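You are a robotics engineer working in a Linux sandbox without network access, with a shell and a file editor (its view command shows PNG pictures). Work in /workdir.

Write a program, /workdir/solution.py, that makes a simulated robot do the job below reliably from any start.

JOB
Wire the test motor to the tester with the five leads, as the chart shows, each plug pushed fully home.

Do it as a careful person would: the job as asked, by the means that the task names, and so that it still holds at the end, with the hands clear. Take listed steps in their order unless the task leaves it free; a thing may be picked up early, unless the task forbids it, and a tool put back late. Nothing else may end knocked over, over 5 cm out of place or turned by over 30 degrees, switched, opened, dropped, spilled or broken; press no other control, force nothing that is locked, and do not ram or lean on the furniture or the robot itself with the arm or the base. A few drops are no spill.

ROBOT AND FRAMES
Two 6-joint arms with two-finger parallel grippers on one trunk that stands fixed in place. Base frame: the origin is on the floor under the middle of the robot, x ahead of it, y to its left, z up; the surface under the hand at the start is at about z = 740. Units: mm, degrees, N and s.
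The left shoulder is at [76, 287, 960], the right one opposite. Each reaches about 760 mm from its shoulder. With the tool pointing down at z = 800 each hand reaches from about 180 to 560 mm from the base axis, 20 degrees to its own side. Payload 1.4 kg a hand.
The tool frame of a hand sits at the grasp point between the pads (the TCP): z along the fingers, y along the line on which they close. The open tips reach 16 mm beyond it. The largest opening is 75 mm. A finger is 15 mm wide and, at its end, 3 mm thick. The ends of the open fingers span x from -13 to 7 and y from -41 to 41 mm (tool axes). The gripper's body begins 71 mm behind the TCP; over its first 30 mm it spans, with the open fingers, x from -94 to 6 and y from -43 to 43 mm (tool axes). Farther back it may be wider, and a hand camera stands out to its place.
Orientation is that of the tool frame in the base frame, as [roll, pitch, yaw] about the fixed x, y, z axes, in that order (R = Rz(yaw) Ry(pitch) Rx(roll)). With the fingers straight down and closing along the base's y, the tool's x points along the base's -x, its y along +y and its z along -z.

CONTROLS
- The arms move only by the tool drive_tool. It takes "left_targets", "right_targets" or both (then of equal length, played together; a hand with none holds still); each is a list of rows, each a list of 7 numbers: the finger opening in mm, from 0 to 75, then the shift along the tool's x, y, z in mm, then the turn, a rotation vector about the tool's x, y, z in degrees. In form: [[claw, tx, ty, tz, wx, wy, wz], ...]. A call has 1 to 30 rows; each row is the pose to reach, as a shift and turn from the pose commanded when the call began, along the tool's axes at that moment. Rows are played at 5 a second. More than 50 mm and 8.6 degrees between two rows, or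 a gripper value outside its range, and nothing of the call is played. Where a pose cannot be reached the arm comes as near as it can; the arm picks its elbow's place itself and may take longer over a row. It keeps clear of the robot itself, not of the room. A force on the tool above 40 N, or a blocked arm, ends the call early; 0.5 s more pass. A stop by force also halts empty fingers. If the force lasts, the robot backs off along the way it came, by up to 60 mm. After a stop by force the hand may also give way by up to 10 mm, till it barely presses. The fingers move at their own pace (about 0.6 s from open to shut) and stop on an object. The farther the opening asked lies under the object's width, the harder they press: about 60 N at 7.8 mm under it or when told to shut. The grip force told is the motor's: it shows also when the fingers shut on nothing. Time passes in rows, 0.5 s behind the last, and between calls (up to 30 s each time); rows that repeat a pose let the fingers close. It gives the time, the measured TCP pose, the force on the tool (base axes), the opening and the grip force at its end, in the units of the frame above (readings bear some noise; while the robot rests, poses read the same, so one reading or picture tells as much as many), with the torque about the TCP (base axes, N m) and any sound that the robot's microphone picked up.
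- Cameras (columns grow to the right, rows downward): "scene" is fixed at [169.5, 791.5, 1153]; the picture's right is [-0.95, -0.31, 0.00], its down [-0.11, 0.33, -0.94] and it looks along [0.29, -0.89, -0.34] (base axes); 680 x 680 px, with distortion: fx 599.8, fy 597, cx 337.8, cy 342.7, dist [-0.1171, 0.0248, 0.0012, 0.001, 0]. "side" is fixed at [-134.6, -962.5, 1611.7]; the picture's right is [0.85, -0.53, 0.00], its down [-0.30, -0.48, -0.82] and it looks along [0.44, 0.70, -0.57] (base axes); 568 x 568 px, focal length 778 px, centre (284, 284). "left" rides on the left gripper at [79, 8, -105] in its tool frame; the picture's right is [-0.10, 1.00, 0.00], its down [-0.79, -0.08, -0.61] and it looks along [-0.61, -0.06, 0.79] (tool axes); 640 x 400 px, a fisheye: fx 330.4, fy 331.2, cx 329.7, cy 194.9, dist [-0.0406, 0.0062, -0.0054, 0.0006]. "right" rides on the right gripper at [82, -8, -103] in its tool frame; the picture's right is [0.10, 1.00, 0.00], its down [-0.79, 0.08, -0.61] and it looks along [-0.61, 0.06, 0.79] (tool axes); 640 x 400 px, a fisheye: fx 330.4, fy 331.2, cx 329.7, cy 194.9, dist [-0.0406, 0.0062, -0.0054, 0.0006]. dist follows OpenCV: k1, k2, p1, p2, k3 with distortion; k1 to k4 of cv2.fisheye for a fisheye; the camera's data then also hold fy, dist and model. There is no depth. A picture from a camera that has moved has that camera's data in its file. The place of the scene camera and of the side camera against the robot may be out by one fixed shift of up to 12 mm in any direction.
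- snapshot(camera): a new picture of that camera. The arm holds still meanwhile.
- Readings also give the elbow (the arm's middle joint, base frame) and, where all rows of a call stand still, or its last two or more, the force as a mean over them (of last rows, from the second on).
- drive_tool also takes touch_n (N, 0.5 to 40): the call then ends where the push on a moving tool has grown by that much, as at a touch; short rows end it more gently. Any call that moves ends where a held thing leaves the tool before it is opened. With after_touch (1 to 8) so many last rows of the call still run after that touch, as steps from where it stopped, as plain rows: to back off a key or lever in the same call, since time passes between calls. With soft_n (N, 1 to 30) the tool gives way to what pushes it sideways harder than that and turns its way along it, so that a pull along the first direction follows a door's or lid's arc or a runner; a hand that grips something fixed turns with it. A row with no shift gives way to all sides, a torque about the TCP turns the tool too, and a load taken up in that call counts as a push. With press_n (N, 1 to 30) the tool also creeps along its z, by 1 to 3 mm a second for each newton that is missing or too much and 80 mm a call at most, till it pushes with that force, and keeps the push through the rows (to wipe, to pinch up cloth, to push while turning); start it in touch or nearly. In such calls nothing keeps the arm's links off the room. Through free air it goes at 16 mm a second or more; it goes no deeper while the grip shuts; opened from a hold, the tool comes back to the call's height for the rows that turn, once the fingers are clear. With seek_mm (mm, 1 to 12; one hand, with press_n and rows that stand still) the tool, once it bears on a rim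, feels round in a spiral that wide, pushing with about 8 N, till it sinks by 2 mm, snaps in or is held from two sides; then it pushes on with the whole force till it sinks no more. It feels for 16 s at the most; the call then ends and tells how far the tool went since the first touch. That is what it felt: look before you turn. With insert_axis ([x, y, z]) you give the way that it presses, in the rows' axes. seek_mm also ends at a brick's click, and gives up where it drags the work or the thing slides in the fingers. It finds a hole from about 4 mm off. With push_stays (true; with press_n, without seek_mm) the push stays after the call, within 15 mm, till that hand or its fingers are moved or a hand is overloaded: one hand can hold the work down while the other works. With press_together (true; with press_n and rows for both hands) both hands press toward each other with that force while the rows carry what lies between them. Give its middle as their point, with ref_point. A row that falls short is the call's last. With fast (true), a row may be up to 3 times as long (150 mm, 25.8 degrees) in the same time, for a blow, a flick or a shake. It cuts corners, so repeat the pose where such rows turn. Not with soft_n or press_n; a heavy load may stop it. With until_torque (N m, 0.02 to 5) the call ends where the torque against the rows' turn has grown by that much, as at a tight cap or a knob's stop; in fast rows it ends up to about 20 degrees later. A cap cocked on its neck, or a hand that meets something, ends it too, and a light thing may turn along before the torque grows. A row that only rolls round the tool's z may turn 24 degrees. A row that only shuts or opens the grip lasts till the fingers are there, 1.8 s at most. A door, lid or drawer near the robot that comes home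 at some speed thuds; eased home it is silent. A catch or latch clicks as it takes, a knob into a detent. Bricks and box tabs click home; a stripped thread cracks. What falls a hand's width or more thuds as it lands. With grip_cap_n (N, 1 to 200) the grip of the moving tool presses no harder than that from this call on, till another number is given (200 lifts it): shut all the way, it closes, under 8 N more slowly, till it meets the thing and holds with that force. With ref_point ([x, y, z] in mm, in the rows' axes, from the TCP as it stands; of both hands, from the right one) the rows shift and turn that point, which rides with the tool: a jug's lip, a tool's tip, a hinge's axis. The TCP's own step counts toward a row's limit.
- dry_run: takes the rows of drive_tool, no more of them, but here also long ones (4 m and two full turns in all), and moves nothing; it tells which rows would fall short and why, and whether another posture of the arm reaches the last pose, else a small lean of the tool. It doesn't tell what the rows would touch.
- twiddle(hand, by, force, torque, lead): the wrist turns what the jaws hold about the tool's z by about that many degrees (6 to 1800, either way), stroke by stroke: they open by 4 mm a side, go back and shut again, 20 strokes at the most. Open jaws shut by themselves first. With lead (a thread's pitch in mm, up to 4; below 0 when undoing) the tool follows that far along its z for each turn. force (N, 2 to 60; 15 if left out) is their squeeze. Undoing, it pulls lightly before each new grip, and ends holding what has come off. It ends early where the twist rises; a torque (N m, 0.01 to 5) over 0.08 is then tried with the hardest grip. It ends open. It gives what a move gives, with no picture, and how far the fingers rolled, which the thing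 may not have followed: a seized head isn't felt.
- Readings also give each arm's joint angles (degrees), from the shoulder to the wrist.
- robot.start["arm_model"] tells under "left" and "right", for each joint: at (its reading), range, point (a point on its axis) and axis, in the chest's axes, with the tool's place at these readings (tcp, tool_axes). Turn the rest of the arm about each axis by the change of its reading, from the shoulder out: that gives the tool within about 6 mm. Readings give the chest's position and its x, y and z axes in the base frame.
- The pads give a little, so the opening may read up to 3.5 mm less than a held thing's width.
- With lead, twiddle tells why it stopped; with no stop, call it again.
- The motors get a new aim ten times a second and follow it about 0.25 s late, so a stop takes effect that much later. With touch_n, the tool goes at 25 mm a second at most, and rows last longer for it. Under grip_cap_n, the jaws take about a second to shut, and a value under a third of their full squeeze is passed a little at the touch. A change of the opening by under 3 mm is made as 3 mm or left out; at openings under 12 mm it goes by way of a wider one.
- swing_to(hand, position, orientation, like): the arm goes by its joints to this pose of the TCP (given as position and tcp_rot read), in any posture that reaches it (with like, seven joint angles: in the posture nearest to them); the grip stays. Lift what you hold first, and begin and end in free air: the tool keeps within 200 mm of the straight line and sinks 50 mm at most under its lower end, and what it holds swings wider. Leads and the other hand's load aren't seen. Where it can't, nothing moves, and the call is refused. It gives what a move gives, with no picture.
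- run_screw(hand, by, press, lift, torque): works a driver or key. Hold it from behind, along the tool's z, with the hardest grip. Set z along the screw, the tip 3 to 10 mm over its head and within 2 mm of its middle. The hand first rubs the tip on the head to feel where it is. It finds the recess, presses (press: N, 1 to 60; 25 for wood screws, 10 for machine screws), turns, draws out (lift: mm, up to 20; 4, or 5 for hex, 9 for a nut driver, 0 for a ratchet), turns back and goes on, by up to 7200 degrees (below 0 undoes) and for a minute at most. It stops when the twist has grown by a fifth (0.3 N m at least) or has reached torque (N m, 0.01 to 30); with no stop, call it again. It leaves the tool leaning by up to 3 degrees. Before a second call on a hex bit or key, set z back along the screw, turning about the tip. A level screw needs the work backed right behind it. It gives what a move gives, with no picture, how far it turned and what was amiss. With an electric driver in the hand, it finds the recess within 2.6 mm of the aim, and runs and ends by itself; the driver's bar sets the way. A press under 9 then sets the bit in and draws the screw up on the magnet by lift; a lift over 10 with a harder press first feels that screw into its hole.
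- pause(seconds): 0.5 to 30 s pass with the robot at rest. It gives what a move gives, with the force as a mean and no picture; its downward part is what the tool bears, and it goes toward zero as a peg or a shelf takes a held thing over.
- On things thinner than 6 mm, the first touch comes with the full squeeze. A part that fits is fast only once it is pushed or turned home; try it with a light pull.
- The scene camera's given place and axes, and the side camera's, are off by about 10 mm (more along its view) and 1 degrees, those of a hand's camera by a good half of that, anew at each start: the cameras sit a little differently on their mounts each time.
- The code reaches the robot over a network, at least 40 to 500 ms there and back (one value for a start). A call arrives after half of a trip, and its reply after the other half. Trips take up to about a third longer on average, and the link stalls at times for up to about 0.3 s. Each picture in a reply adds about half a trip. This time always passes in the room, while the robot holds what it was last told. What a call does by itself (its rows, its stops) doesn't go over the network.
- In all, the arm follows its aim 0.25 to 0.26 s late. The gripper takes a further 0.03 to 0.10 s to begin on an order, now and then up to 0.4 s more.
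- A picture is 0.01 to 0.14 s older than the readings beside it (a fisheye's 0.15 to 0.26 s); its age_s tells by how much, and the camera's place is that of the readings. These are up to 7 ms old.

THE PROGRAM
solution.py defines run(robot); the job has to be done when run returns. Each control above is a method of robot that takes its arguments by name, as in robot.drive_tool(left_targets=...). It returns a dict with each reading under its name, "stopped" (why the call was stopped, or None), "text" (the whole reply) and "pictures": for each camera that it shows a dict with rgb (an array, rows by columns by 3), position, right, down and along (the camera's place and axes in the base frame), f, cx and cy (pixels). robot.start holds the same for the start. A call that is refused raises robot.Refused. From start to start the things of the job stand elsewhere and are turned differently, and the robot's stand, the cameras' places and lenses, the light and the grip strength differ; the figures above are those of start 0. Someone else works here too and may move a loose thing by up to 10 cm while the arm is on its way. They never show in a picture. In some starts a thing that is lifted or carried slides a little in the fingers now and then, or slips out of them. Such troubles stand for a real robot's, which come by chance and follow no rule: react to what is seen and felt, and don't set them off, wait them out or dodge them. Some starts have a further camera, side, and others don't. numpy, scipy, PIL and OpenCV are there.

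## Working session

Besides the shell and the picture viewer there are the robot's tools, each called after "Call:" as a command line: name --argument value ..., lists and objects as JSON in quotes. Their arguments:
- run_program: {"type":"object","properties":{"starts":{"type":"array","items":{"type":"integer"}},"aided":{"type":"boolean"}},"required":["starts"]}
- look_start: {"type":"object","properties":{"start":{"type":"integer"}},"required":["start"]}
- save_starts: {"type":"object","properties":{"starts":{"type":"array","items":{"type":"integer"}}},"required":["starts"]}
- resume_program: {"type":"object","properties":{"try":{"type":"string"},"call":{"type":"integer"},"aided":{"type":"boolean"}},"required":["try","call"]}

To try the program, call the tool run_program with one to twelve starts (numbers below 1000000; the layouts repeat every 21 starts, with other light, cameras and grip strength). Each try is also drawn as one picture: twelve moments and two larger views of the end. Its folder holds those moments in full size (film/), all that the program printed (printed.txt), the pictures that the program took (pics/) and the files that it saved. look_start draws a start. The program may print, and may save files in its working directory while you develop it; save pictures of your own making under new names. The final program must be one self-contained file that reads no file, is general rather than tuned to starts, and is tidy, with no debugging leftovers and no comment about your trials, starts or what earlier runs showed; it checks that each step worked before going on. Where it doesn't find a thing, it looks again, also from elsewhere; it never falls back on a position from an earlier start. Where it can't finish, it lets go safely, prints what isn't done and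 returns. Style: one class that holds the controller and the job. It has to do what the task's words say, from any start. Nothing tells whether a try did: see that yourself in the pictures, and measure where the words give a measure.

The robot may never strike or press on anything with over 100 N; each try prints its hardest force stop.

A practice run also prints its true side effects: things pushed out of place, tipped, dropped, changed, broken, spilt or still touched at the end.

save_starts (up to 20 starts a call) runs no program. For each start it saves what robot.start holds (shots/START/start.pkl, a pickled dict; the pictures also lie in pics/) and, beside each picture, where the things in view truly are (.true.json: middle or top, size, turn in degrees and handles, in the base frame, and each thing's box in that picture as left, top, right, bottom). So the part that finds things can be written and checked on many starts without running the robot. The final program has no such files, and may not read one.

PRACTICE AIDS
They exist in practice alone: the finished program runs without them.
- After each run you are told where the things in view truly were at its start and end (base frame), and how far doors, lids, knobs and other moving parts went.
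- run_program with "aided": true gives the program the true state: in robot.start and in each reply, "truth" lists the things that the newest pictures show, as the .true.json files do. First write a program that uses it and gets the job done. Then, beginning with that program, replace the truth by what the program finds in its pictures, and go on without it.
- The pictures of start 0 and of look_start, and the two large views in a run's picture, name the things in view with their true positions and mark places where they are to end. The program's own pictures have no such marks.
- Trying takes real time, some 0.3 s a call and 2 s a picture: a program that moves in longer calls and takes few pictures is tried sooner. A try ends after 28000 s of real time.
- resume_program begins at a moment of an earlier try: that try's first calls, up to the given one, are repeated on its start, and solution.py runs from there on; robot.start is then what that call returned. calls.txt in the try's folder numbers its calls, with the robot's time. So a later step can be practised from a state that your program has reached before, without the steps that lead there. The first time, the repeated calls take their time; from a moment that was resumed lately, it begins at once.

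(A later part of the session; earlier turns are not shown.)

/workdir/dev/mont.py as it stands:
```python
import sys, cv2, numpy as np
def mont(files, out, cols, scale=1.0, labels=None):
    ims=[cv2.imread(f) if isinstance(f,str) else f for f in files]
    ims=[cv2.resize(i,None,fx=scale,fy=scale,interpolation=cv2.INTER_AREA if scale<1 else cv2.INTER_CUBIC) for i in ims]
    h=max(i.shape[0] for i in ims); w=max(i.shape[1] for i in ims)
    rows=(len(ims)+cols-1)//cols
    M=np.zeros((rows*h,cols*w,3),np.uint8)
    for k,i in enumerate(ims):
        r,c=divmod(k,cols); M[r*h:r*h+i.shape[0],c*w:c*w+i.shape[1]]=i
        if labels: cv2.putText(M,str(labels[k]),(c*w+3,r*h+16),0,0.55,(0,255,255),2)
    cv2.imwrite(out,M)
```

View /workdir/view/a.png

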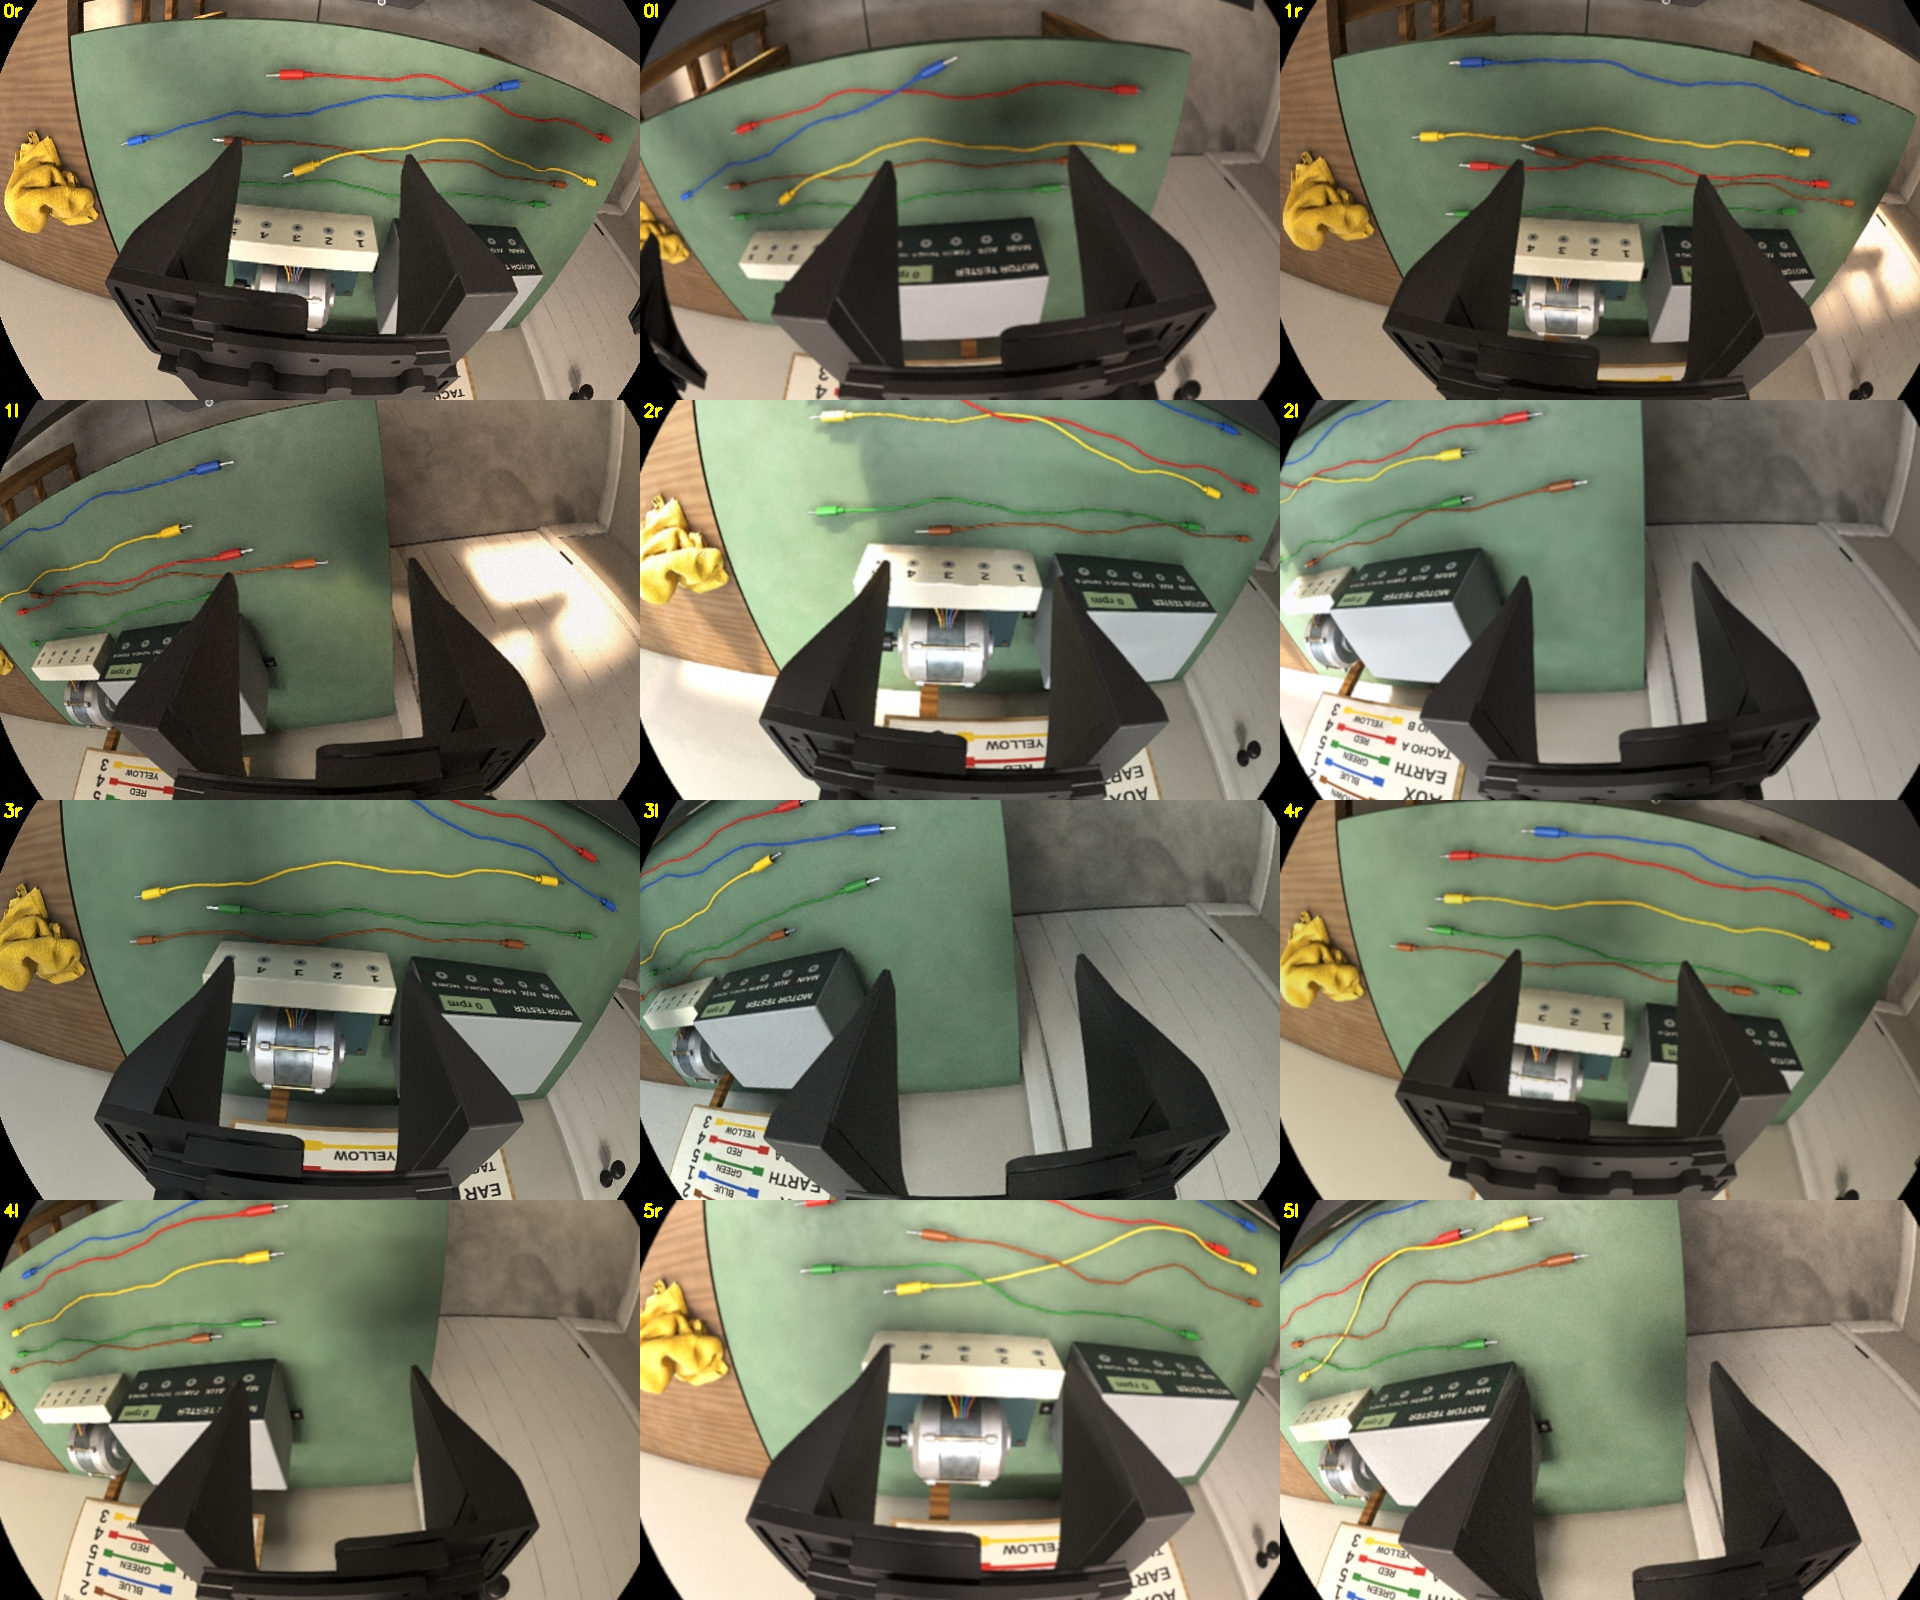

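```bash
cd /workdir; cat > dev/lib.py <<'E'
import numpy as np, cv2, pickle, json, glob
from scipy.spatial.transform import Rotation as Rot
def rpy(a): return Rot.from_euler('xyz',a,degrees=True).as_matrix()
def rv(v): return Rot.from_rotvec(v,degrees=True).as_matrix()
def load(i): return pickle.load(open(f'/workdir/shots/{i}/start.pkl','rb'))
def camR(p):
    R=np.array([p['right'],p['down'],p['along']],float).T
    u,_,vt=np.linalg.svd(R); return u@vt
def Kof(p): return np.array([[p['f'],0,p['cx']],[0,p.get('fy',p['f']),p['cy']],[0,0,1.]])
def proj(p,X,R=None,t=None):
    R=camR(p) if R is None else R; t=np.array(p['position']) if t is None else t
    Y=(np.atleast_2d(X)-t)@R
    if p.get('model')=='fisheye':
        r=np.hypot(Y[:,0],Y[:,1])+1e-12; th=np.arctan2(r,Y[:,2]); k=p['dist']
        d=th*(1+k[0]*th**2+k[1]*th**4+k[2]*th**6+k[3]*th**8)
        return np.c_[p['cx']+p['f']*d*Y[:,0]/r,p['cy']+p['fy']*d*Y[:,1]/r]
    return cv2.projectPoints(Y,np.zeros(3),np.zeros(3),Kof(p),np.array(p.get('dist',[0]*5),float))[0][:,0]
def rays(p,uv):
    uv=np.atleast_2d(np.array(uv,float))
    if p.get('model')=='fisheye':
        x=(uv[:,0]-p['cx'])/p['f']; y=(uv[:,1]-p['cy'])/p['fy']; d=np.hypot(x,y)+1e-12; th=d.copy(); k=p['dist']
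        for _ in range(10): th=d/(1+k[0]*th**2+k[1]*th**4+k[2]*th**6+k[3]*th**8)
        return np.c_[np.sin(th)*x/d,np.sin(th)*y/d,np.cos(th)]
    q=cv2.undistortPoints(uv[:,None],Kof(p),np.array(p.get('dist',[0]*5),float))[:,0]
    q=np.c_[q,np.ones(len(q))]; return q/np.linalg.norm(q,axis=1)[:,None]
def fk(m,q):
    R=np.eye(3); t=np.zeros(3); pts=[]
    for a,at,pt,ax in zip(q,m['at'],m['point'],m['axis']):
        pt=np.array(pt); pts.append(R@pt+t+[0,0,960])
        if not any(ax): continue
        Rj=rv(np.array(ax)/np.linalg.norm(ax)*(a-at)); t=t+R@(pt-Rj@pt); R=R@Rj
    return R@np.array(m['tool_axes']).T, R@np.array(m['tcp'])+t+[0,0,960], pts
def ik(m,R,p,q0=None):
    from scipy.optimize import least_squares
    idx=[0,1,3,4,5,6]; rg=np.array(m['range'])[idx]
    q0=np.array(m['at'] if q0 is None else q0,float)
    def f(x):
        q=np.zeros(7); q[idx]=x; Rq,pq,_=fk(m,q)
        return np.r_[pq-p,200*Rot.from_matrix(Rq@R.T).as_rotvec()]
    r=least_squares(f,np.clip(q0[idx],rg[:,0]+.1,rg[:,1]-.1),bounds=(rg[:,0],rg[:,1]))
    q=np.zeros(7); q[idx]=r.x; return q,np.linalg.norm(r.fun)
def toolR(yaw,tilt,roll=0):
    return rv([0,0,yaw])@rv([roll,0,0])@rv([0,-tilt,0])@np.diag([-1.,1,-1])
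E
python3 - <<'E'
import sys; sys.path.insert(0,'dev')
from lib import *
np.set_printoptions(precision=2,suppress=True,linewidth=160)
for i in range(0,40,3):
    s=load(i)
    for h in ('left','right'):
        p=s['pictures'][h]; R=rpy(s[h+'_tcp_rot']); t=np.array(s[h+'_position'])
        print(i,h,R.T@(p['position']-t),R.T@p['along'],R.T@p['right'],p['f'],p['cx'],p['cy'],p['dist'],p['rgb'].shape)
s=load(0); m=s['arm_model']['left']
print(toolR(0,37))
for x in (180,250,350,450,550):
  for y in (20,150,300,400):
    q,e=ik(m,toolR(90,37),np.array([x,y,755.]));print('pick',x,y,q,round(e,1))
for x in (380,450,550):
  for y in (-100,0,100,200):
    q,e=ik(m,toolR(0,37),np.array([x,y,790.]));print('ins',x,y,q,round(e,1))
E
```

```text
0 left [  79.17    7.42 -105.46] [-0.61 -0.06  0.79] [-0.1  1.   0. ] 330.4 329.7 194.9 [-0.04  0.01 -0.01  0.  ] (400, 640, 3)
0 right [  81.42   -7.31 -102.89] [-0.61  0.06  0.79] [0.1 1.  0. ] 330.4 329.7 194.9 [-0.04  0.01 -0.01  0.  ] (400, 640, 3)
3 left [  79.85    7.7  -105.07] [-0.61 -0.06  0.79] [-0.1  1.  -0. ] 330.4 329.7 194.9 [-0.04  0.01 -0.01  0.  ] (400, 640, 3)
3 right [  79.67   -8.04 -104.68] [-0.61  0.06  0.79] [0.1 1.  0. ] 330.4 329.7 194.9 [-0.04  0.01 -0.01  0.  ] (400, 640, 3)
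6 left [  79.38    7.52 -105.46] [-0.61 -0.06  0.79] [-0.1  1.  -0. ] 330.4 329.7 194.9 [-0.04  0.01 -0.01  0.  ] (400, 640, 3)
6 right [  78.29   -8.37 -104.89] [-0.61  0.06  0.79] [ 0.1  1.  -0. ] 330.4 329.7 194.9 [-0.04  0.01 -0.01  0.  ] (400, 640, 3)
9 left [  79.6     7.66 -105.15] [-0.61 -0.06  0.79] [-0.1  1.   0. ] 330.4 329.7 194.9 [-0.04  0.01 -0.01  0.  ] (400, 640, 3)
9 right [  79.85   -8.6  -104.76] [-0.61  0.06  0.79] [ 0.1  1.  -0. ] 330.4 329.7 194.9 [-0.04  0.01 -0.01  0.  ] (400, 640, 3)
12 left [  78.83    7.96 -105.39] [-0.61 -0.06  0.79] [-0.1  1.  -0. ] 330.4 329.7 194.9 [-0.04  0.01 -0.01  0.  ] (400, 640, 3)
12 right [  79.42   -7.12 -104.88] [-0.61  0.06  0.79] [ 0.1  1.  -0. ] 330.4 329.7 194.9 [-0.04  0.01 -0.01  0.  ] (400, 640, 3)
15 left [  79.7     7.67 -105.16] [-0.61 -0.06  0.79] [-0.1  1.  -0. ] 330.4 329.7 194.9 [-0.04  0.01 -0.01  0.  ] (400, 640, 3)
15 right [  79.76   -8.61 -104.67] [-0.61  0.06  0.79] [ 0.1  1.  -0. ] 330.4 329.7 194.9 [-0.04  0.01 -0.01  0.  ] (400, 640, 3)
18 left [  79.01    7.64 -105.15] [-0.61 -0.06  0.79] [-0.1  1.   0. ] 330.4 329.7 194.9 [-0.04  0.01 -0.01  0.  ] (400, 640, 3)
18 right [  79.47   -7.2  -104.85] [-0.61  0.06  0.79] [ 0.1  1.  -0. ] 330.4 329.7 194.9 [-0.04  0.01 -0.01  0.  ] (400, 640, 3)
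21 left [  79.43    7.73 -105.3 ] [-0.61 -0.06  0.79] [-0.1  1.   0. ] 330.4 329.7 194.9 [-0.04  0.01 -0.01  0.  ] (400, 640, 3)
21 right [  78.81   -8.52 -105.09] [-0.61  0.06  0.79] [0.1 1.  0. ] 330.4 329.7 194.9 [-0.04  0.01 -0.01  0.  ] (400, 640, 3)
24 left [  78.98    7.34 -105.15] [-0.61 -0.06  0.79] [-0.1  1.  -0. ] 330.4 329.7 194.9 [-0.04  0.01 -0.01  0.  ] (400, 640, 3)
24 right [  78.37   -7.34 -104.76] [-0.61  0.06  0.79] [ 0.1  1.  -0. ] 330.4 329.7 194.9 [-0.04  0.01 -0.01  0.  ] (400, 640, 3)
27 left [  79.17    7.91 -105.1 ] [-0.61 -0.06  0.79] [-0.1   0.99 -0.  ] 330.4 329.7 194.9 [-0.04  0.01 -0.01  0.  ] (400, 640, 3)
27 right [  79.21   -7.23 -105.01] [-0.61  0.06  0.79] [ 0.1  1.  -0. ] 330.4 329.7 194.9 [-0.04  0.01 -0.01  0.  ] (400, 640, 3)
30 left [  79.2     7.8  -105.23] [-0.61 -0.06  0.79] [-0.1  1.  -0. ] 330.4 329.7 194.9 [-0.04  0.01 -0.01  0.  ] (400, 640, 3)
30 right [  80.63   -8.44 -103.92] [-0.61  0.06  0.79] [ 0.1  1.  -0. ] 330.4 329.7 194.9 [-0.04  0.01 -0.01  0.  ] (400, 640, 3)
33 left [  79.5     7.8  -105.26] [-0.61 -0.06  0.79] [-0.1  1.  -0. ] 330.4 329.7 194.9 [-0.04  0.01 -0.01  0.  ] (400, 640, 3)
33 right [  79.7    -7.98 -104.61] [-0.61  0.06  0.79] [ 0.1   0.99 -0.  ] 330.4 329.7 194.9 [-0.04  0.01 -0.01  0.  ] (400, 640, 3)
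36 left [  79.58    7.96 -105.11] [-0.61 -0.06  0.79] [-0.1  1.   0. ] 330.4 329.7 194.9 [-0.04  0.01 -0.01  0.  ] (400, 640, 3)
36 right [  79.59   -8.5  -104.73] [-0.61  0.06  0.79] [0.1 1.  0. ] 330.4 329.7 194.9 [-0.04  0.01 -0.01  0.  ] (400, 640, 3)
39 left [  78.88    7.61 -105.29] [-0.61 -0.06  0.79] [-0.1  1.  -0. ] 330.4 329.7 194.9 [-0.04  0.01 -0.01  0.  ] (400, 640, 3)
39 right [  79.77   -7.1  -104.76] [-0.61  0.06  0.79] [ 0.1  1.  -0. ] 330.4 329.7 194.9 [-0.04  0.01 -0.01  0.  ] (400, 640, 3)
[[-0.8  0.   0.6]
 [ 0.   1.   0. ]
 [-0.6  0.  -0.8]]
pick 180 20 [ 54.5   40.29   0.   106.88  55.8   99.36 118.  ] 127.3
pick 180 150 [ 40.75  20.98   0.   140.67  37.28 106.83 118.  ] 85.2
pick 180 300 [ 24.35   9.09   0.   162.67  24.68 121.96 118.  ] 8.5
pick 180 400 [-16.3    0.94   0.   173.02  -5.9  125.28  69.9 ] 0.0
pick 250 20 [ 49.48  44.68   0.    97.43  58.58 104.64 118.  ] 104.6
pick 250 150 [ 37.18  27.98   0.   128.51  41.32 111.95 118.  ] 62.4
pick 250 300 [ 18.87  18.37   0.   148.23  27.11 124.71 113.17] 0.0
pick 250 400 [-10.46  12.93   0.   156.44   2.83 126.28  76.98] 0.0
pick 350 20 [ 43.18  55.58   0.    75.83  67.21 110.64 118.  ] 76.9
pick 350 150 [ 32.01  40.18   0.   106.43  50.28 117.38 118.  ] 36.2
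pick 350 300 [ 12.62  30.76   0.   125.31  33.29 125.96 105.66] 0.0
pick 350 400 [ -6.9   27.27   0.   131.53  16.03 126.68  81.39] 0.0
pick 450 20 [ 37.77  78.1    0.    30.91  88.   115.1  118.  ] 54.6
pick 450 150 [ 27.38  56.43   0.    75.31  64.78 120.97 118.  ] 16.6
pick 450 300 [  9.45  45.33   0.    97.17  44.55 126.41 101.78] 0.0
pick 450 400 [ -5.14  42.31   0.   102.95  30.88 126.82  83.57] 0.0
pick 550 20 [ 33.63  86.48   0.    13.75  85.68 119.57 118.  ] 61.8
pick 550 150 [ 23.53  83.07   0.    21.81  88.   123.52 116.9 ] 13.8
pick 550 300 [  7.55  66.31   0.    55.5   63.85 126.62  99.42] 0.0
pick 550 400 [ -4.1   62.22   0.    63.63  51.07 126.89  84.88] 0.0
ins 380 -100 [ 57.47  49.65   0.    80.76  27.54 120.49  51.39] 0.0
ins 380 0 [ 49.62  34.22   0.   109.66  10.1  117.28  43.2 ] 0.0
ins 380 100 [ 38.09  22.61   0.   130.31  -3.59 111.79  32.05] 0.0
ins 380 200 [ 21.4   14.43   0.   144.03 -13.52 102.68  17.38] 0.0
ins 450 -100 [ 50.9   58.5    0.    64.19  31.89 117.84  44.5 ] 0.0
ins 450 0 [ 42.7   42.28   0.    95.56  13.18 114.08  36.39] 0.0
ins 450 100 [ 31.6   31.63   0.   115.52   0.16 108.38  26.16] 0.0
ins 450 200 [ 17.09  24.91   0.   127.78  -8.45 100.18  13.8 ] 0.0
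ins 550 -100 [ 43.21  84.41   0.    13.75  50.85 114.12  36.23] 9.3
ins 550 0 [ 35.21  58.28   0.    65.54  24.56 110.3   29.4 ] 0.0
ins 550 100 [ 25.19  46.75   0.    88.17  10.79 104.84  20.59] 0.0
ins 550 200 [ 13.23  40.52   0.   100.24   2.98  97.91  10.64] 0.0
```

```bash
cd /workdir; cat > dev/base.py <<'E'
import numpy as np, cv2, pickle, time
from scipy.spatial.transform import Rotation as Rot
np.set_printoptions(precision=1,suppress=True,linewidth=160)
def rpy(a): return Rot.from_euler('xyz',a,degrees=True).as_matrix()
def rv(v): return Rot.from_rotvec(v,degrees=True).as_matrix()
def vec(R): return Rot.from_matrix(R).as_rotvec(degrees=True)
def toolR(yaw,tilt,roll=0):
    return rv([0,0,yaw])@rv([roll,0,0])@rv([0,-tilt,0])@np.diag([-1.,1,-1])
class B:
    def __init__(s,robot):
        s.r=robot; s.st=robot.start; s.log=[]
        s.cmd={h:s.pose(h) for h in('left','right')}
        s.gap={h:s.st[h+'_finger_gap'] for h in('left','right')}
    def pose(s,h): return rpy(s.st[h+'_tcp_rot']),np.array(s.st[h+'_position'],float)
    def note(s,tag,r):
        s.log.append((tag,r))
        if 'left_position' in r: s.st=r
    def save(s): pickle.dump(s.log,open('log.pkl','wb'))
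    def rows(s,h,R,p,gap,n):
        R0,p0=s.cmd[h]; d=R0.T@(np.array(p)-p0); w=vec(R0.T@R)
        return [[float(gap),*map(float,d*k/n),*map(float,w*k/n)] for k in range(1,n+1)]
    def go(s,goals,step=40,turn=7,hold=0,**kw):
        n=1
        for h,(R,p,g) in goals.items():
            R0,p0=s.cmd[h]; n=max(n,int(np.ceil(np.linalg.norm(p-p0)/step)),int(np.ceil(np.linalg.norm(vec(R0.T@R))/turn)))
        a={}
        for h,(R,p,g) in goals.items():
            rows=s.rows(h,R,p,g,n); a[h+'_targets']=rows+[rows[-1]]*hold; s.cmd[h]=(R,np.array(p,float)); s.gap[h]=g
        t=time.time(); r=s.r.drive_tool(**a,**kw); s.note('go',r)
        for h in goals:
            R,p=s.pose(h)
            print('go',h,'t=%.1f'%r['time_s'],'wall %.1f'%(time.time()-t),'p',p,'err',p-s.cmd[h][1],vec(R@s.cmd[h][0].T),'F',r[h+'_wrist_force'],'gap',r[h+'_finger_gap'],r['stopped'],list(r['pictures']))
        return r
    def snap(s,c):
        t=time.time(); r=s.r.snapshot(camera=c); s.note('snap '+c,r); print('snap',c,'wall %.1f'%(time.time()-t)); return r['pictures'][c]
E
cat dev/base.py > solution.py; cat >> solution.py <<'E'
def run(robot):
    b=B(robot); A=np.array
    print([k for k in dir(robot) if not k.startswith('_')])
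    r=b.go({'left':(toolR(0,37),A([400,60,860.]),75),'right':(toolR(0,37),A([400,-190,860.]),75)})
    print(r['text'])
    b.snap('left'); b.snap('right'); print(b.log[-1][1].keys(), b.log[-1][1]['text'])
    b.go({'left':(toolR(0,37),A([460,60,800.]),13),'right':(toolR(0,37),A([460,-190,800.]),13)})
    for c in ('left','right','scene'): b.snap(c)
    b.go({'left':(toolR(0,37),A([380,60,900.]),0),'right':(toolR(70,37),A([400,-60,900.]),75)})
    for c in ('left','right'): b.snap(c)
    for k in range(4):
        R,p=b.cmd['left']; b.go({'left':(R,p+[0,1,0],0)})
    for k in range(4):
        R,p=b.cmd['left']; b.go({'left':(R,p+[0,-1,0],0)})
    for k in range(4):
        R,p=b.cmd['left']; b.go({'left':(R,p+[0,0,2],0)})
    for k in range(4):
        R,p=b.cmd['left']; b.go({'left':(R,p+[0,0,-2],0)})
    b.save()
E
```

```text
(no output)
```

Call:
run_program --starts '[0]' --aided true

```text
start 0: the program ran to its end; ended at 29 s after 26 calls; force stops 0; side effects: none; picture: runs/003_start0/film.png
truly, at the start (base frame, mm): brown lead middle [423.0, -13.0, 742.0]; brown plug middle [426.0, 261.0, 746.0], turned -20.0 degrees; brown plug middle [421.0, -287.0, 746.0], turned -18.0 degrees; blue lead middle [363.0, -181.0, 743.0]; blue plug middle [283.0, 81.0, 747.0], turned -167.0 degrees; blue plug middle [429.0, -448.0, 746.0], turned 7.0 degrees; green lead middle [480.0, -40.0, 742.0]; green plug middle [472.0, 234.0, 746.0], turned -4.0 degrees; green plug middle [488.0, -314.0, 746.0], turned -166.0 degrees; red lead middle [315.0, 57.0, 742.0]; red plug middle [316.0, 330.0, 746.0], turned -149.0 degrees; red plug middle [322.0, -215.0, 746.0], turned 2.0 degrees; yellow lead middle [402.0, 74.0, 743.0]; yellow plug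 middle [409.0, 346.0, 746.0], turned -158.0 degrees; yellow plug middle [456.0, -189.0, 747.0], turned 122.0 degrees
truly, at the end (base frame, mm): brown lead middle [423.0, -13.0, 742.0]; brown plug middle [426.0, 261.0, 746.0], turned -20.0 degrees; brown plug middle [421.0, -287.0, 746.0], turned -18.0 degrees; blue lead middle [363.0, -181.0, 743.0]; blue plug middle [283.0, 81.0, 747.0], turned -167.0 degrees; blue plug middle [429.0, -448.0, 746.0], turned 7.0 degrees; green lead middle [480.0, -40.0, 742.0]; green plug middle [472.0, 234.0, 746.0], turned -4.0 degrees; green plug middle [488.0, -314.0, 746.0], turned -166.0 degrees; red lead middle [315.0, 57.0, 742.0]; red plug middle [316.0, 330.0, 746.0], turned -149.0 degrees; red plug middle [322.0, -215.0, 746.0], turned 2.0 degrees; yellow lead middle [402.0, 74.0, 743.0]; yellow plug middle [409.0, 346.0, 746.0], turned -158.0 degrees; yellow plug middle [456.0, -189.0, 747.0], turned 122.0 degrees
res']) taken
go left t=4.6 wall 0.7 p [456.   63.7 803.3] err [-4.   3.7  3.3] [0.2 0.1 0.3] F [-1.9, 0.8, 0.7] gap 13.4 None []
go right t=4.6 wall 0.7 p [ 456.1 -190.2  800. ] err [-3.9 -0.2  0. ] [-0.1  0.3 -0.4] F [-1.2, 0.8, 1.6] gap 12.6 None []
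snap left wall 0.9
snap right wall 1.0
snap scene wall 0.9
go left t=9.6 wall 1.3 p [383.7  58.3 898.3] err [ 3.7 -1.7 -1.7] [-0.1  0.3 -0.7] F [1.0, -1.1, -1.2] gap 0.0 None []
go right t=9.6 wall 1.3 p [401.2 -62.1 896.8] err [ 1.2 -2.1 -3.2] [ 0.1 -0.1 -0.9] F [-0.1, -0.3, 0.2] gap 75.0 None []
snap left wall 0.9
snap right wall 1.0
go left t=12.0 wall 0.5 p [382.9  59.1 898.5] err [ 2.9 -1.9 -1.5] [ 0.   0.3 -0.6] F [0.9, -1.7, 0.1] gap 0.0 None []
go left t=13.1 wall 0.7 p [381.8  60.  897.2] err [ 1.8 -2.  -2.8] [ 0.2  0.5 -0.6] F [1.2, -1.1, 0.1] gap 0.0 None []
go left t=14.3 wall 0.5 p [380.4  61.5 896.7] err [ 0.4 -1.5 -3.3] [ 0.2  0.6 -0.6] F [1.5, -1.4, 0.3] gap 0.0 None []
go left t=15.5 wall 0.4 p [379.6  64.3 896.3] err [-0.4  0.3 -3.7] [ 0.3  0.7 -0.4] F [0.6, -0.5, -0.2] gap 0.0 None []
go left t=16.6 wall 0.4 p [378.6  63.1 896.2] err [-1.4  0.1 -3.8] [ 0.3  0.7 -0.5] F [-0.1, 0.3, -0.3] gap 0.0 None []
go left t=17.7 wall 0.4 p [378.7  63.1 896.2] err [-1.3  1.1 -3.8] [ 0.2  0.7 -0.5] F [-0.1, 0.4, 0.0] gap 0.0 None []
go left t=18.8 wall 0.7 p [378.6  62.8 896.2] err [-1.4  1.8 -3.8] [ 0.2  0.7 -0.4] F [-0.1, 0.1, -0.7] gap 0.0 None []
go left t=20.0 wall 0.4 p [378.2  61.8 896.2] err [-1.8  1.8 -3.8] [ 0.2  0.7 -0.5] F [-0.2, 0.6, -0.1] gap 0.0 None []
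go left t=21.1 wall 0.4 p [378.9  61.1 897.8] err [-1.1  1.1 -4.2] [ 0.   0.5 -0.5] F [0.1, 0.7, -0.1] gap 0.0 None []
go left t=22.2 wall 0.4 p [378.6  61.4 897.9] err [-1.4  1.4 -6.1] [ 0.1  0.6 -0.4] F [-0.4, 0.5, -1.3] gap 0.0 None []
go left t=23.3 wall 0.4 p [377.8  60.4 899.1] err [-2.2  0.4 -6.9] [ 0.2  0.8 -0.5] F [-0.6, 0.7, -0.7] gap 0.0 None []
go left t=24.4 wall 0.8 p [377.7  60.9 900. ] err [-2.3  0.9 -8. ] [ 0.2  0.9 -0.4] F [-0.3, 0.1, -1.4] gap 0.0 None []
go left t=25.6 wall 0.4 p [377.9  61.1 899.9] err [-2.1  1.1 -6.1] [ 0.2  0.8 -0.4] F [0.9, -0.1, -0.3] gap 0.0 None []
go left t=26.7 wall 0.4 p [377.7  60.8 899.8] err [-2.3  0.8 -4.2] [ 0.2  0.8 -0.4] F [0.0, 1.3, 0.0] gap 0.0 None []
go left t=27.7 wall 0.4 p [378.3  60.8 899.9] err [-1.7  0.8 -2.1] [ 0.2  0.7 -0.4] F [0.9, 0.1, -0.2] gap 0.0 None []
go left t=28.8 wall 0.5 p [378.5  60.1 899.3] err [-1.5  0.1 -0.7] [ 0.   0.5 -0.4] F [0.7, 0.0, 0.5] gap 0.0 None []
```

```bash
cd /workdir; ls; ls -R tries 2>/dev/null | head -60
```

```text
dev
pics
runs
shots
solution.py
start0
view
```

```bash
cd /workdir; ls -R runs | head -60; head -c 3500 runs/003_start0/printed.txt; cat runs/003_start0/calls.txt | head
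```

```text
runs:
003_start0

runs/003_start0:
calls.txt
film
film.png
log.pkl
pics
printed.txt
solution.py

runs/003_start0/film:
00_0s.png
01_5s.png
02_5s.png
03_6s.png
04_12s.png
05_12s.png
06_18s.png
07_18s.png
08_23s.png
09_29s.png
10_29s.png
11_29s.png

runs/003_start0/pics:
000_left.json
000_left.png
000_right.json
000_right.png
000_scene.json
000_scene.png
000_side.json
000_side.png
002_left.json
002_left.png
003_right.json
003_right.png
005_left.json
005_left.png
007_right.json
007_right.png
008_scene.json
008_scene.png
010_left.json
010_left.png
011_right.json
011_right.png
['Refused', 'start']
go left t=1.9 wall 0.8 p [400.5  60.8 868.2] err [0.5 0.8 8.2] [-1.3 -0.   0.1] F [-0.1, -1.3, 1.5] gap 75.0 None []
go right t=1.9 wall 0.8 p [ 399.3 -187.2  865. ] err [-0.7  2.8  5. ] [ 0.9 -0.1  0.5] F [1.0, 0.7, 1.2] gap 75.0 None []
time_s: 1.9
left_position: [400.5, 60.8, 868.2]
left_tcp_rot: [-178.4, 37.0, -178.9]
left_wrist_force: [-0.1, -1.3, 1.5]
left_torque: [-0.01, 0.05, 0.03]
left_finger_gap: 75.0
left_grip_force: 0.1
left_joint angles: [40.6, 18.3, 0.0, 113.7, 17.5, 112.3, 35.0]
left_elbow: [137.9, 233.0, 1211.0]
right_position: [399.3, -187.2, 865.0]
right_tcp_rot: [178.9, 37.1, 179.8]
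right_wrist_force: [1.0, 0.7, 1.2]
right_torque: [0.02, 0.05, 0.0]
right_finger_gap: 75.0
right_grip_force: 0.1
right_joint angles: [21.9, 4.7, 0.0, 132.4, 7.4, 102.1, 17.9]
right_elbow: [99.0, -284.0, 1223.1]
left joints allow a turn about the tool's z of: [160.0, -80.0]
right joints allow a turn about the tool's z of: [100.0, -140.0]
chest position: [0.0, 0.0, 960.0]
chest axes: [[1.0, 0.0, 0.0], [0.0, 1.0, 0.0], [0.0, 0.0, 1.0]]
snap left wall 1.2
snap right wall 0.9
dict_keys(['stopped', 'text', 'taken', 'truth', 'pictures']) taken
go left t=4.6 wall 0.7 p [456.   63.7 803.3] err [-4.   3.7  3.3] [0.2 0.1 0.3] F [-1.9, 0.8, 0.7] gap 13.4 None []
go right t=4.6 wall 0.7 p [ 456.1 -190.2  800. ] err [-3.9 -0.2  0. ] [-0.1  0.3 -0.4] F [-1.2, 0.8, 1.6] gap 12.6 None []
snap left wall 0.9
snap right wall 1.0
snap scene wall 0.9
go left t=9.6 wall 1.3 p [383.7  58.3 898.3] err [ 3.7 -1.7 -1.7] [-0.1  0.3 -0.7] F [1.0, -1.1, -1.2] gap 0.0 None []
go right t=9.6 wall 1.3 p [401.2 -62.1 896.8] err [ 1.2 -2.1 -3.2] [ 0.1 -0.1 -0.9] F [-0.1, -0.3, 0.2] gap 75.0 None []
snap left wall 0.9
snap right wall 1.0
go left t=12.0 wall 0.5 p [382.9  59.1 898.5] err [ 2.9 -1.9 -1.5] [ 0.   0.3 -0.6] F [0.9, -1.7, 0.1] gap 0.0 None []
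go left t=13.1 wall 0.7 p [381.8  60.  897.2] err [ 1.8 -2.  -2.8] [ 0.2  0.5 -0.6] F [1.2, -1.1, 0.1] gap 0.0 None []
go left t=14.3 wall 0.5 p [380.4  61.5 896.7] err [ 0.4 -1.5 -3.3] [ 0.2  0.6 -0.6] F [1.5, -1.4, 0.3] gap 0.0 None []
go left t=15.5 wall 0.4 p [379.6  64.3 896.3] err [-0.4  0.3 -3.7] [ 0.3  0.7 -0.4] F [0.6, -0.5, -0.2] gap 0.0 None []
go left t=16.6 wall 0.4 p [378.6  63.1 896.2] err [-1.4  0.1 -3.8] [ 0.3  0.7 -0.5] F [-0.1, 0.3, -0.3] gap 0.0 None []
go left t=17.7 wall 0.4 p [378.7  63.1 896.2] err [-1.3  1.1 -3.8] [ 0.2  0.7 -0.5] F [-0.1, 0.4, 0.0] gap 0.0 None []
go left t=18.8 wall 0.7 p [378.6  62.8 896.2] err [-1.4  1.8 -3.8] [ 0.2  0.7 -0.4] F [-0.1, 0.1, -0.7] gap 0.0 None []
go left t=20.0 wall 0.4 p [378.2  61.8 896.2] err [-1.8  1.8 -3.8] [ 0.2  0.7 -0.5] F [-0.2, 0.6, -0.1] gap 0.0 None []
go left t=21.1 wall 0.4 p [378.9  61.1 897.8] err [-1.1  1.1 -4.2] [ 0.   0.5 -0.5] F [0.1, 0.7, -0.1] gap 0.0 None []
go left t=22.2 wall 0.4 p [378.6  61.4 897.9] err [-1.4  1.4 -6.1] [ 0.1  0.6 -0.4] F [-0.4, 0.5, -1.3] gap 0.0 None []
go left t=23.3 wall 0.4 p [377.8  60.4 899.1] err [-2.2  0.4 -6.9] [ 0.2  0.8 -0.5] F [-0.6, 0.7, -0.7] gap 0.0 None []
go left t=24.4 wall 0.8 p [377.7  60.9 900. ] err [-2.3  0.9 -8. ] [ 0.2  0.9 -0.4] F [-0.3, 0.1, -1.4] gap 0.0 None []
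go left t=25.6 wall 0.4 p [377.9  61.1 899.9] err [-2.1  1.1 -6.1] [ 0.2  0.8 -0.4] F [0.9, -0.1, -0.3] gap 0.0 None []
go left t=26.7 wall 0.4 p [377.7  60.8 899.8] err [-2.3  0.8 -4.2] [ 0.2  0.8 -0.4] F [0.0, 1.3, 0.0] gap 0.0 None []
go left t=27.7 wall 0.4 p [378.3  60.8 899.9] err [-1.7  0.8 -2.1] [ 0.2  0.7 1 1.9 s drive_tool
2 2.3 s snapshot
3 2.9 s snapshot
4 4.6 s drive_tool
5 5.1 s snapshot
6 5.7 s snapshot
7 6.3 s snapshot
8 9.6 s drive_tool
9 10.1 s snapshot
10 10.7 s snapshot
```

```bash
cd /workdir; python3 - <<'E'
import sys; sys.path.insert(0,'dev')
from mont import mont
import cv2
d='runs/003_start0/pics/'
ims=[cv2.imread(d+f+'.png')[::-1,::-1].copy() for f in ('002_left','003_right','005_left','007_right','010_left','011_right')]
mont(ims,'view/a.png',2,1.5)
E
```

```text
(no output)
```

View /workdir/view/a.png

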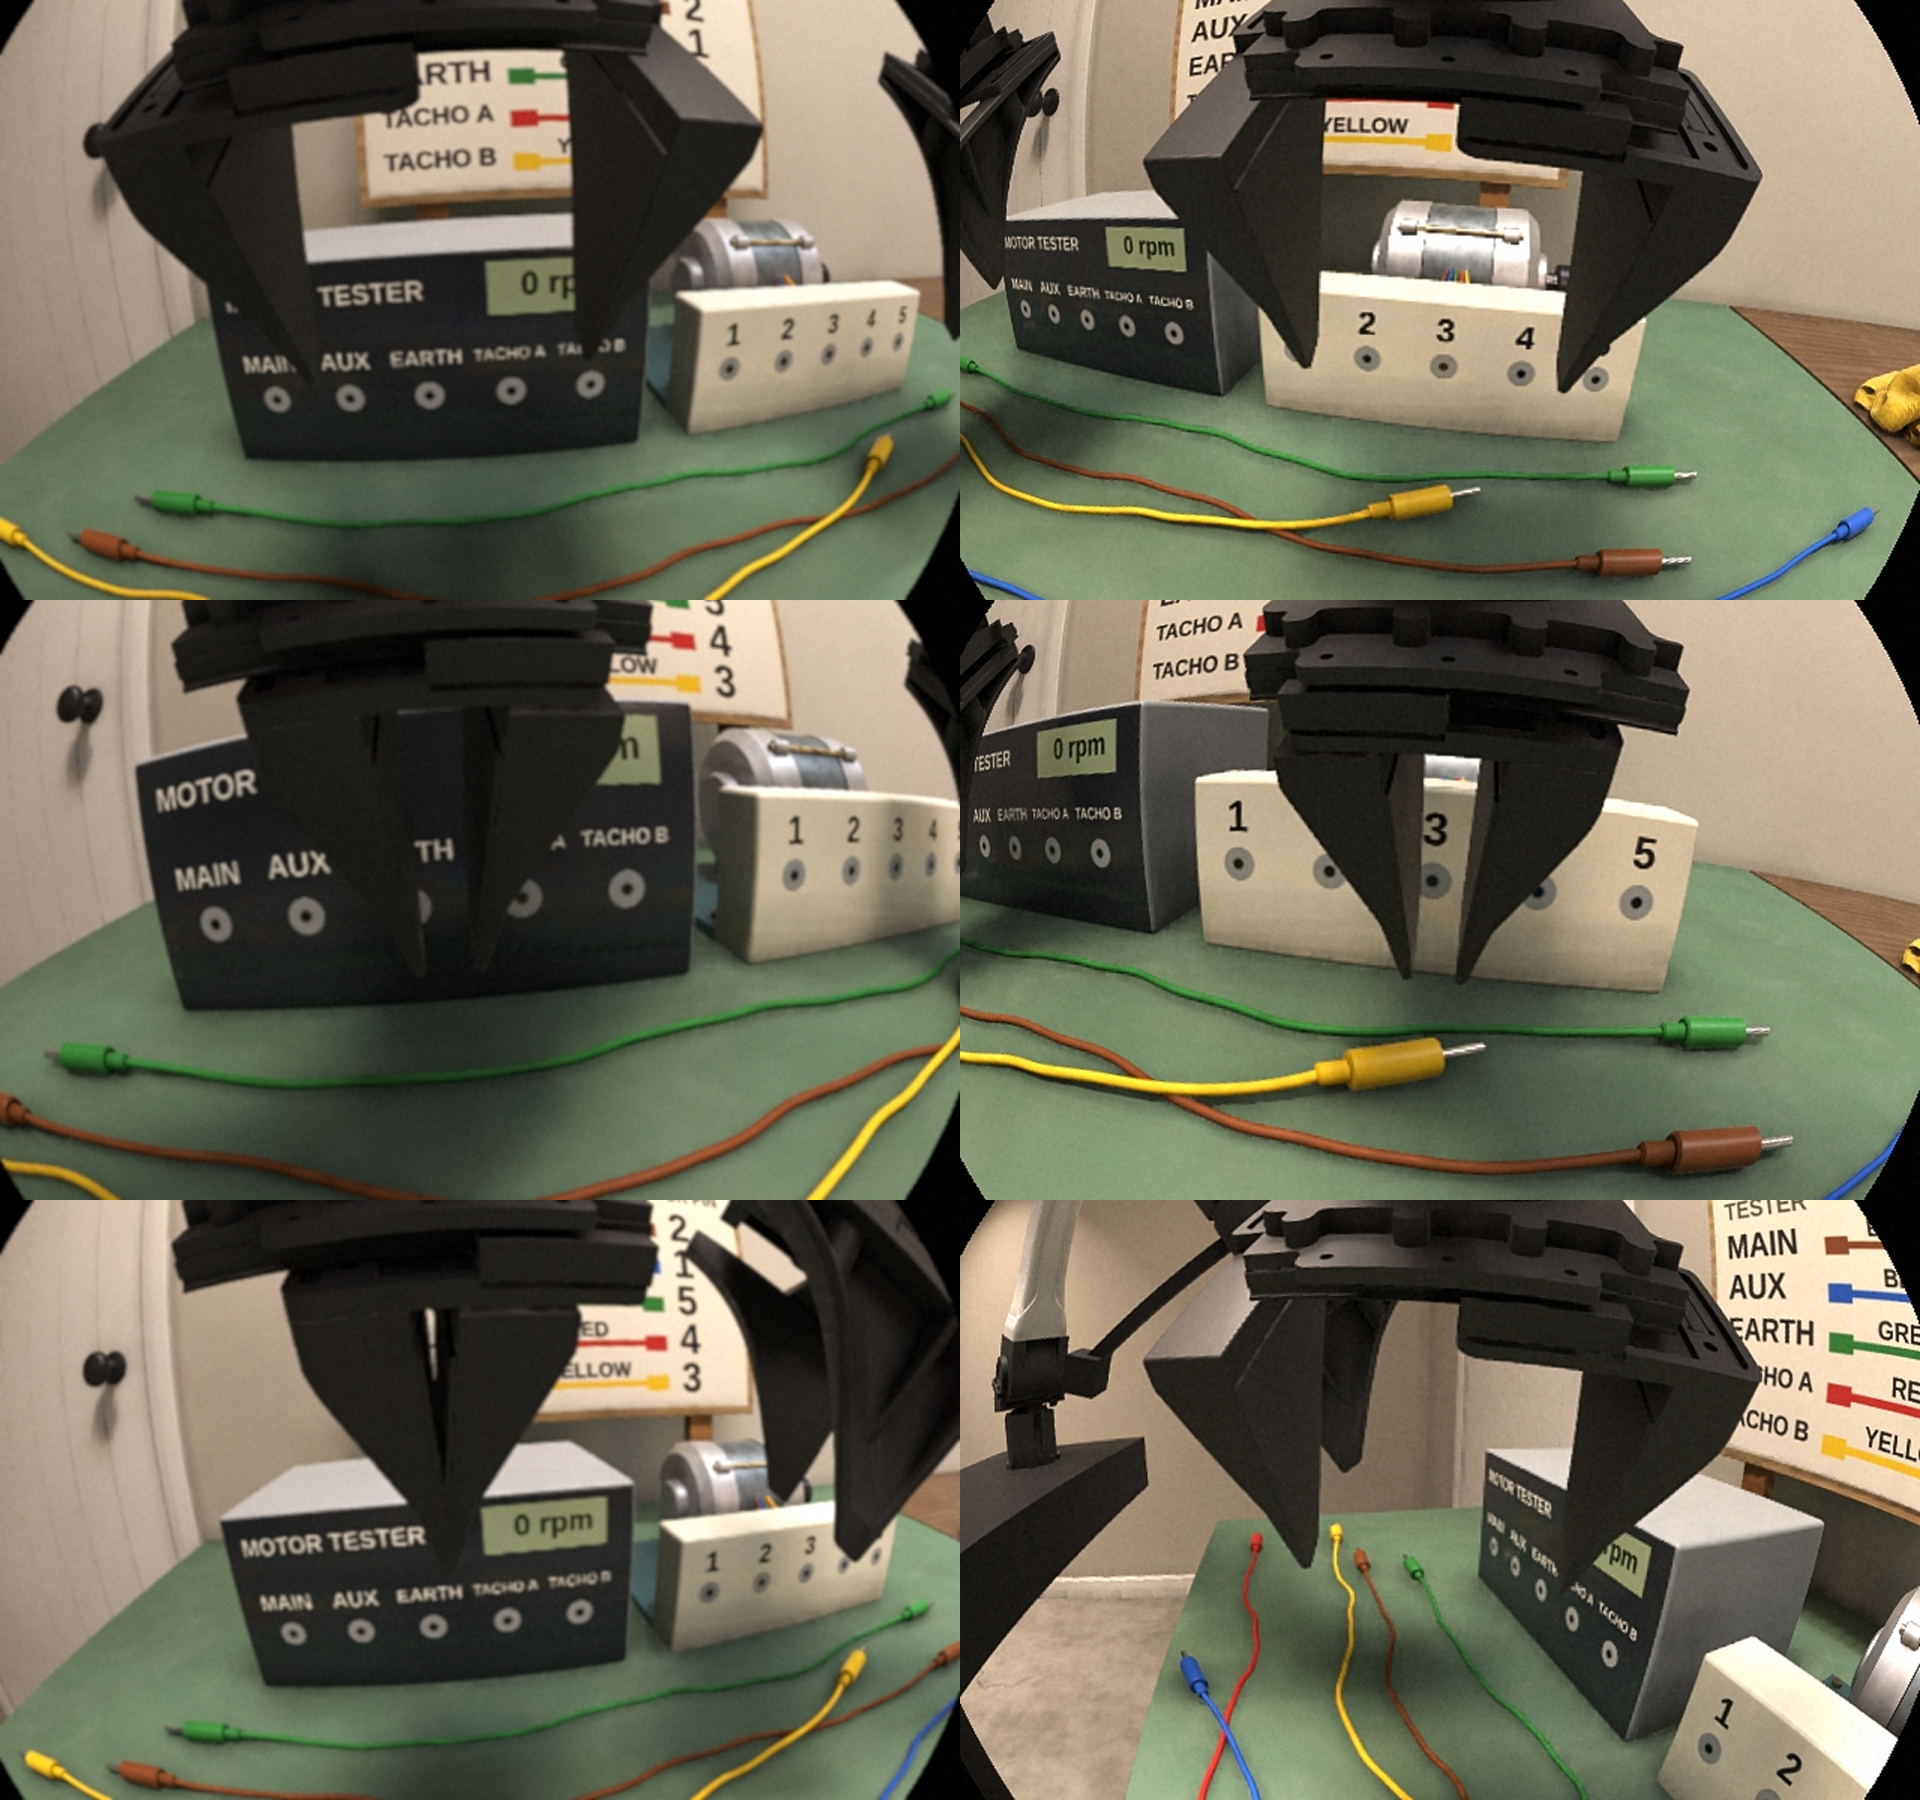

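View /workdir/runs/003_start0/pics/008_scene.png

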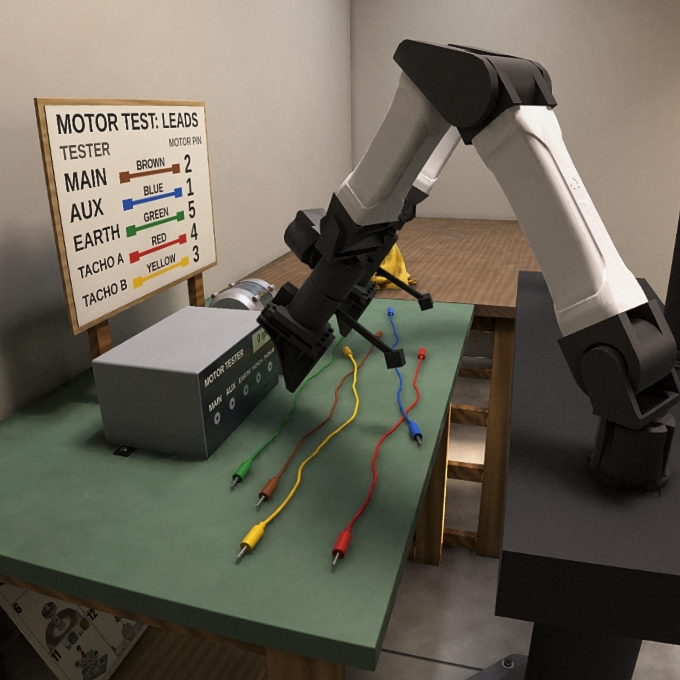

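```bash
cd /workdir; cat >> dev/lib.py <<'E'
def pic(path):
    p=json.load(open(path+'.json')); p['rgb']=cv2.imread(path+'.png')[:,:,::-1].copy(); return p
def crop(img,x,y,w,h,z):
    M=np.array([[z,0,-(x-w/2)*z],[0,z,-(y-h/2)*z]],float)
    return cv2.warpAffine(img,M,(int(w*z),int(h*z)),flags=cv2.INTER_CUBIC)
E
python3 - <<'E'
import sys; sys.path.insert(0,'dev')
from mont import mont
from lib import *
d='runs/003_start0/pics/'
r=cv2.imread(d+'007_right.png')[::-1,::-1].copy(); l=cv2.imread(d+'005_left.png')[::-1,::-1].copy()
g=cv2.imread(d+'011_right.png')[::-1,::-1].copy()
mont([crop(r,290,310,130,80,6),crop(r,320,200,130,80,6),crop(l,400,200,130,80,6),crop(r,500,360,130,80,6)],'view/a.png',2,1)
E
```

```text
(no output)
```

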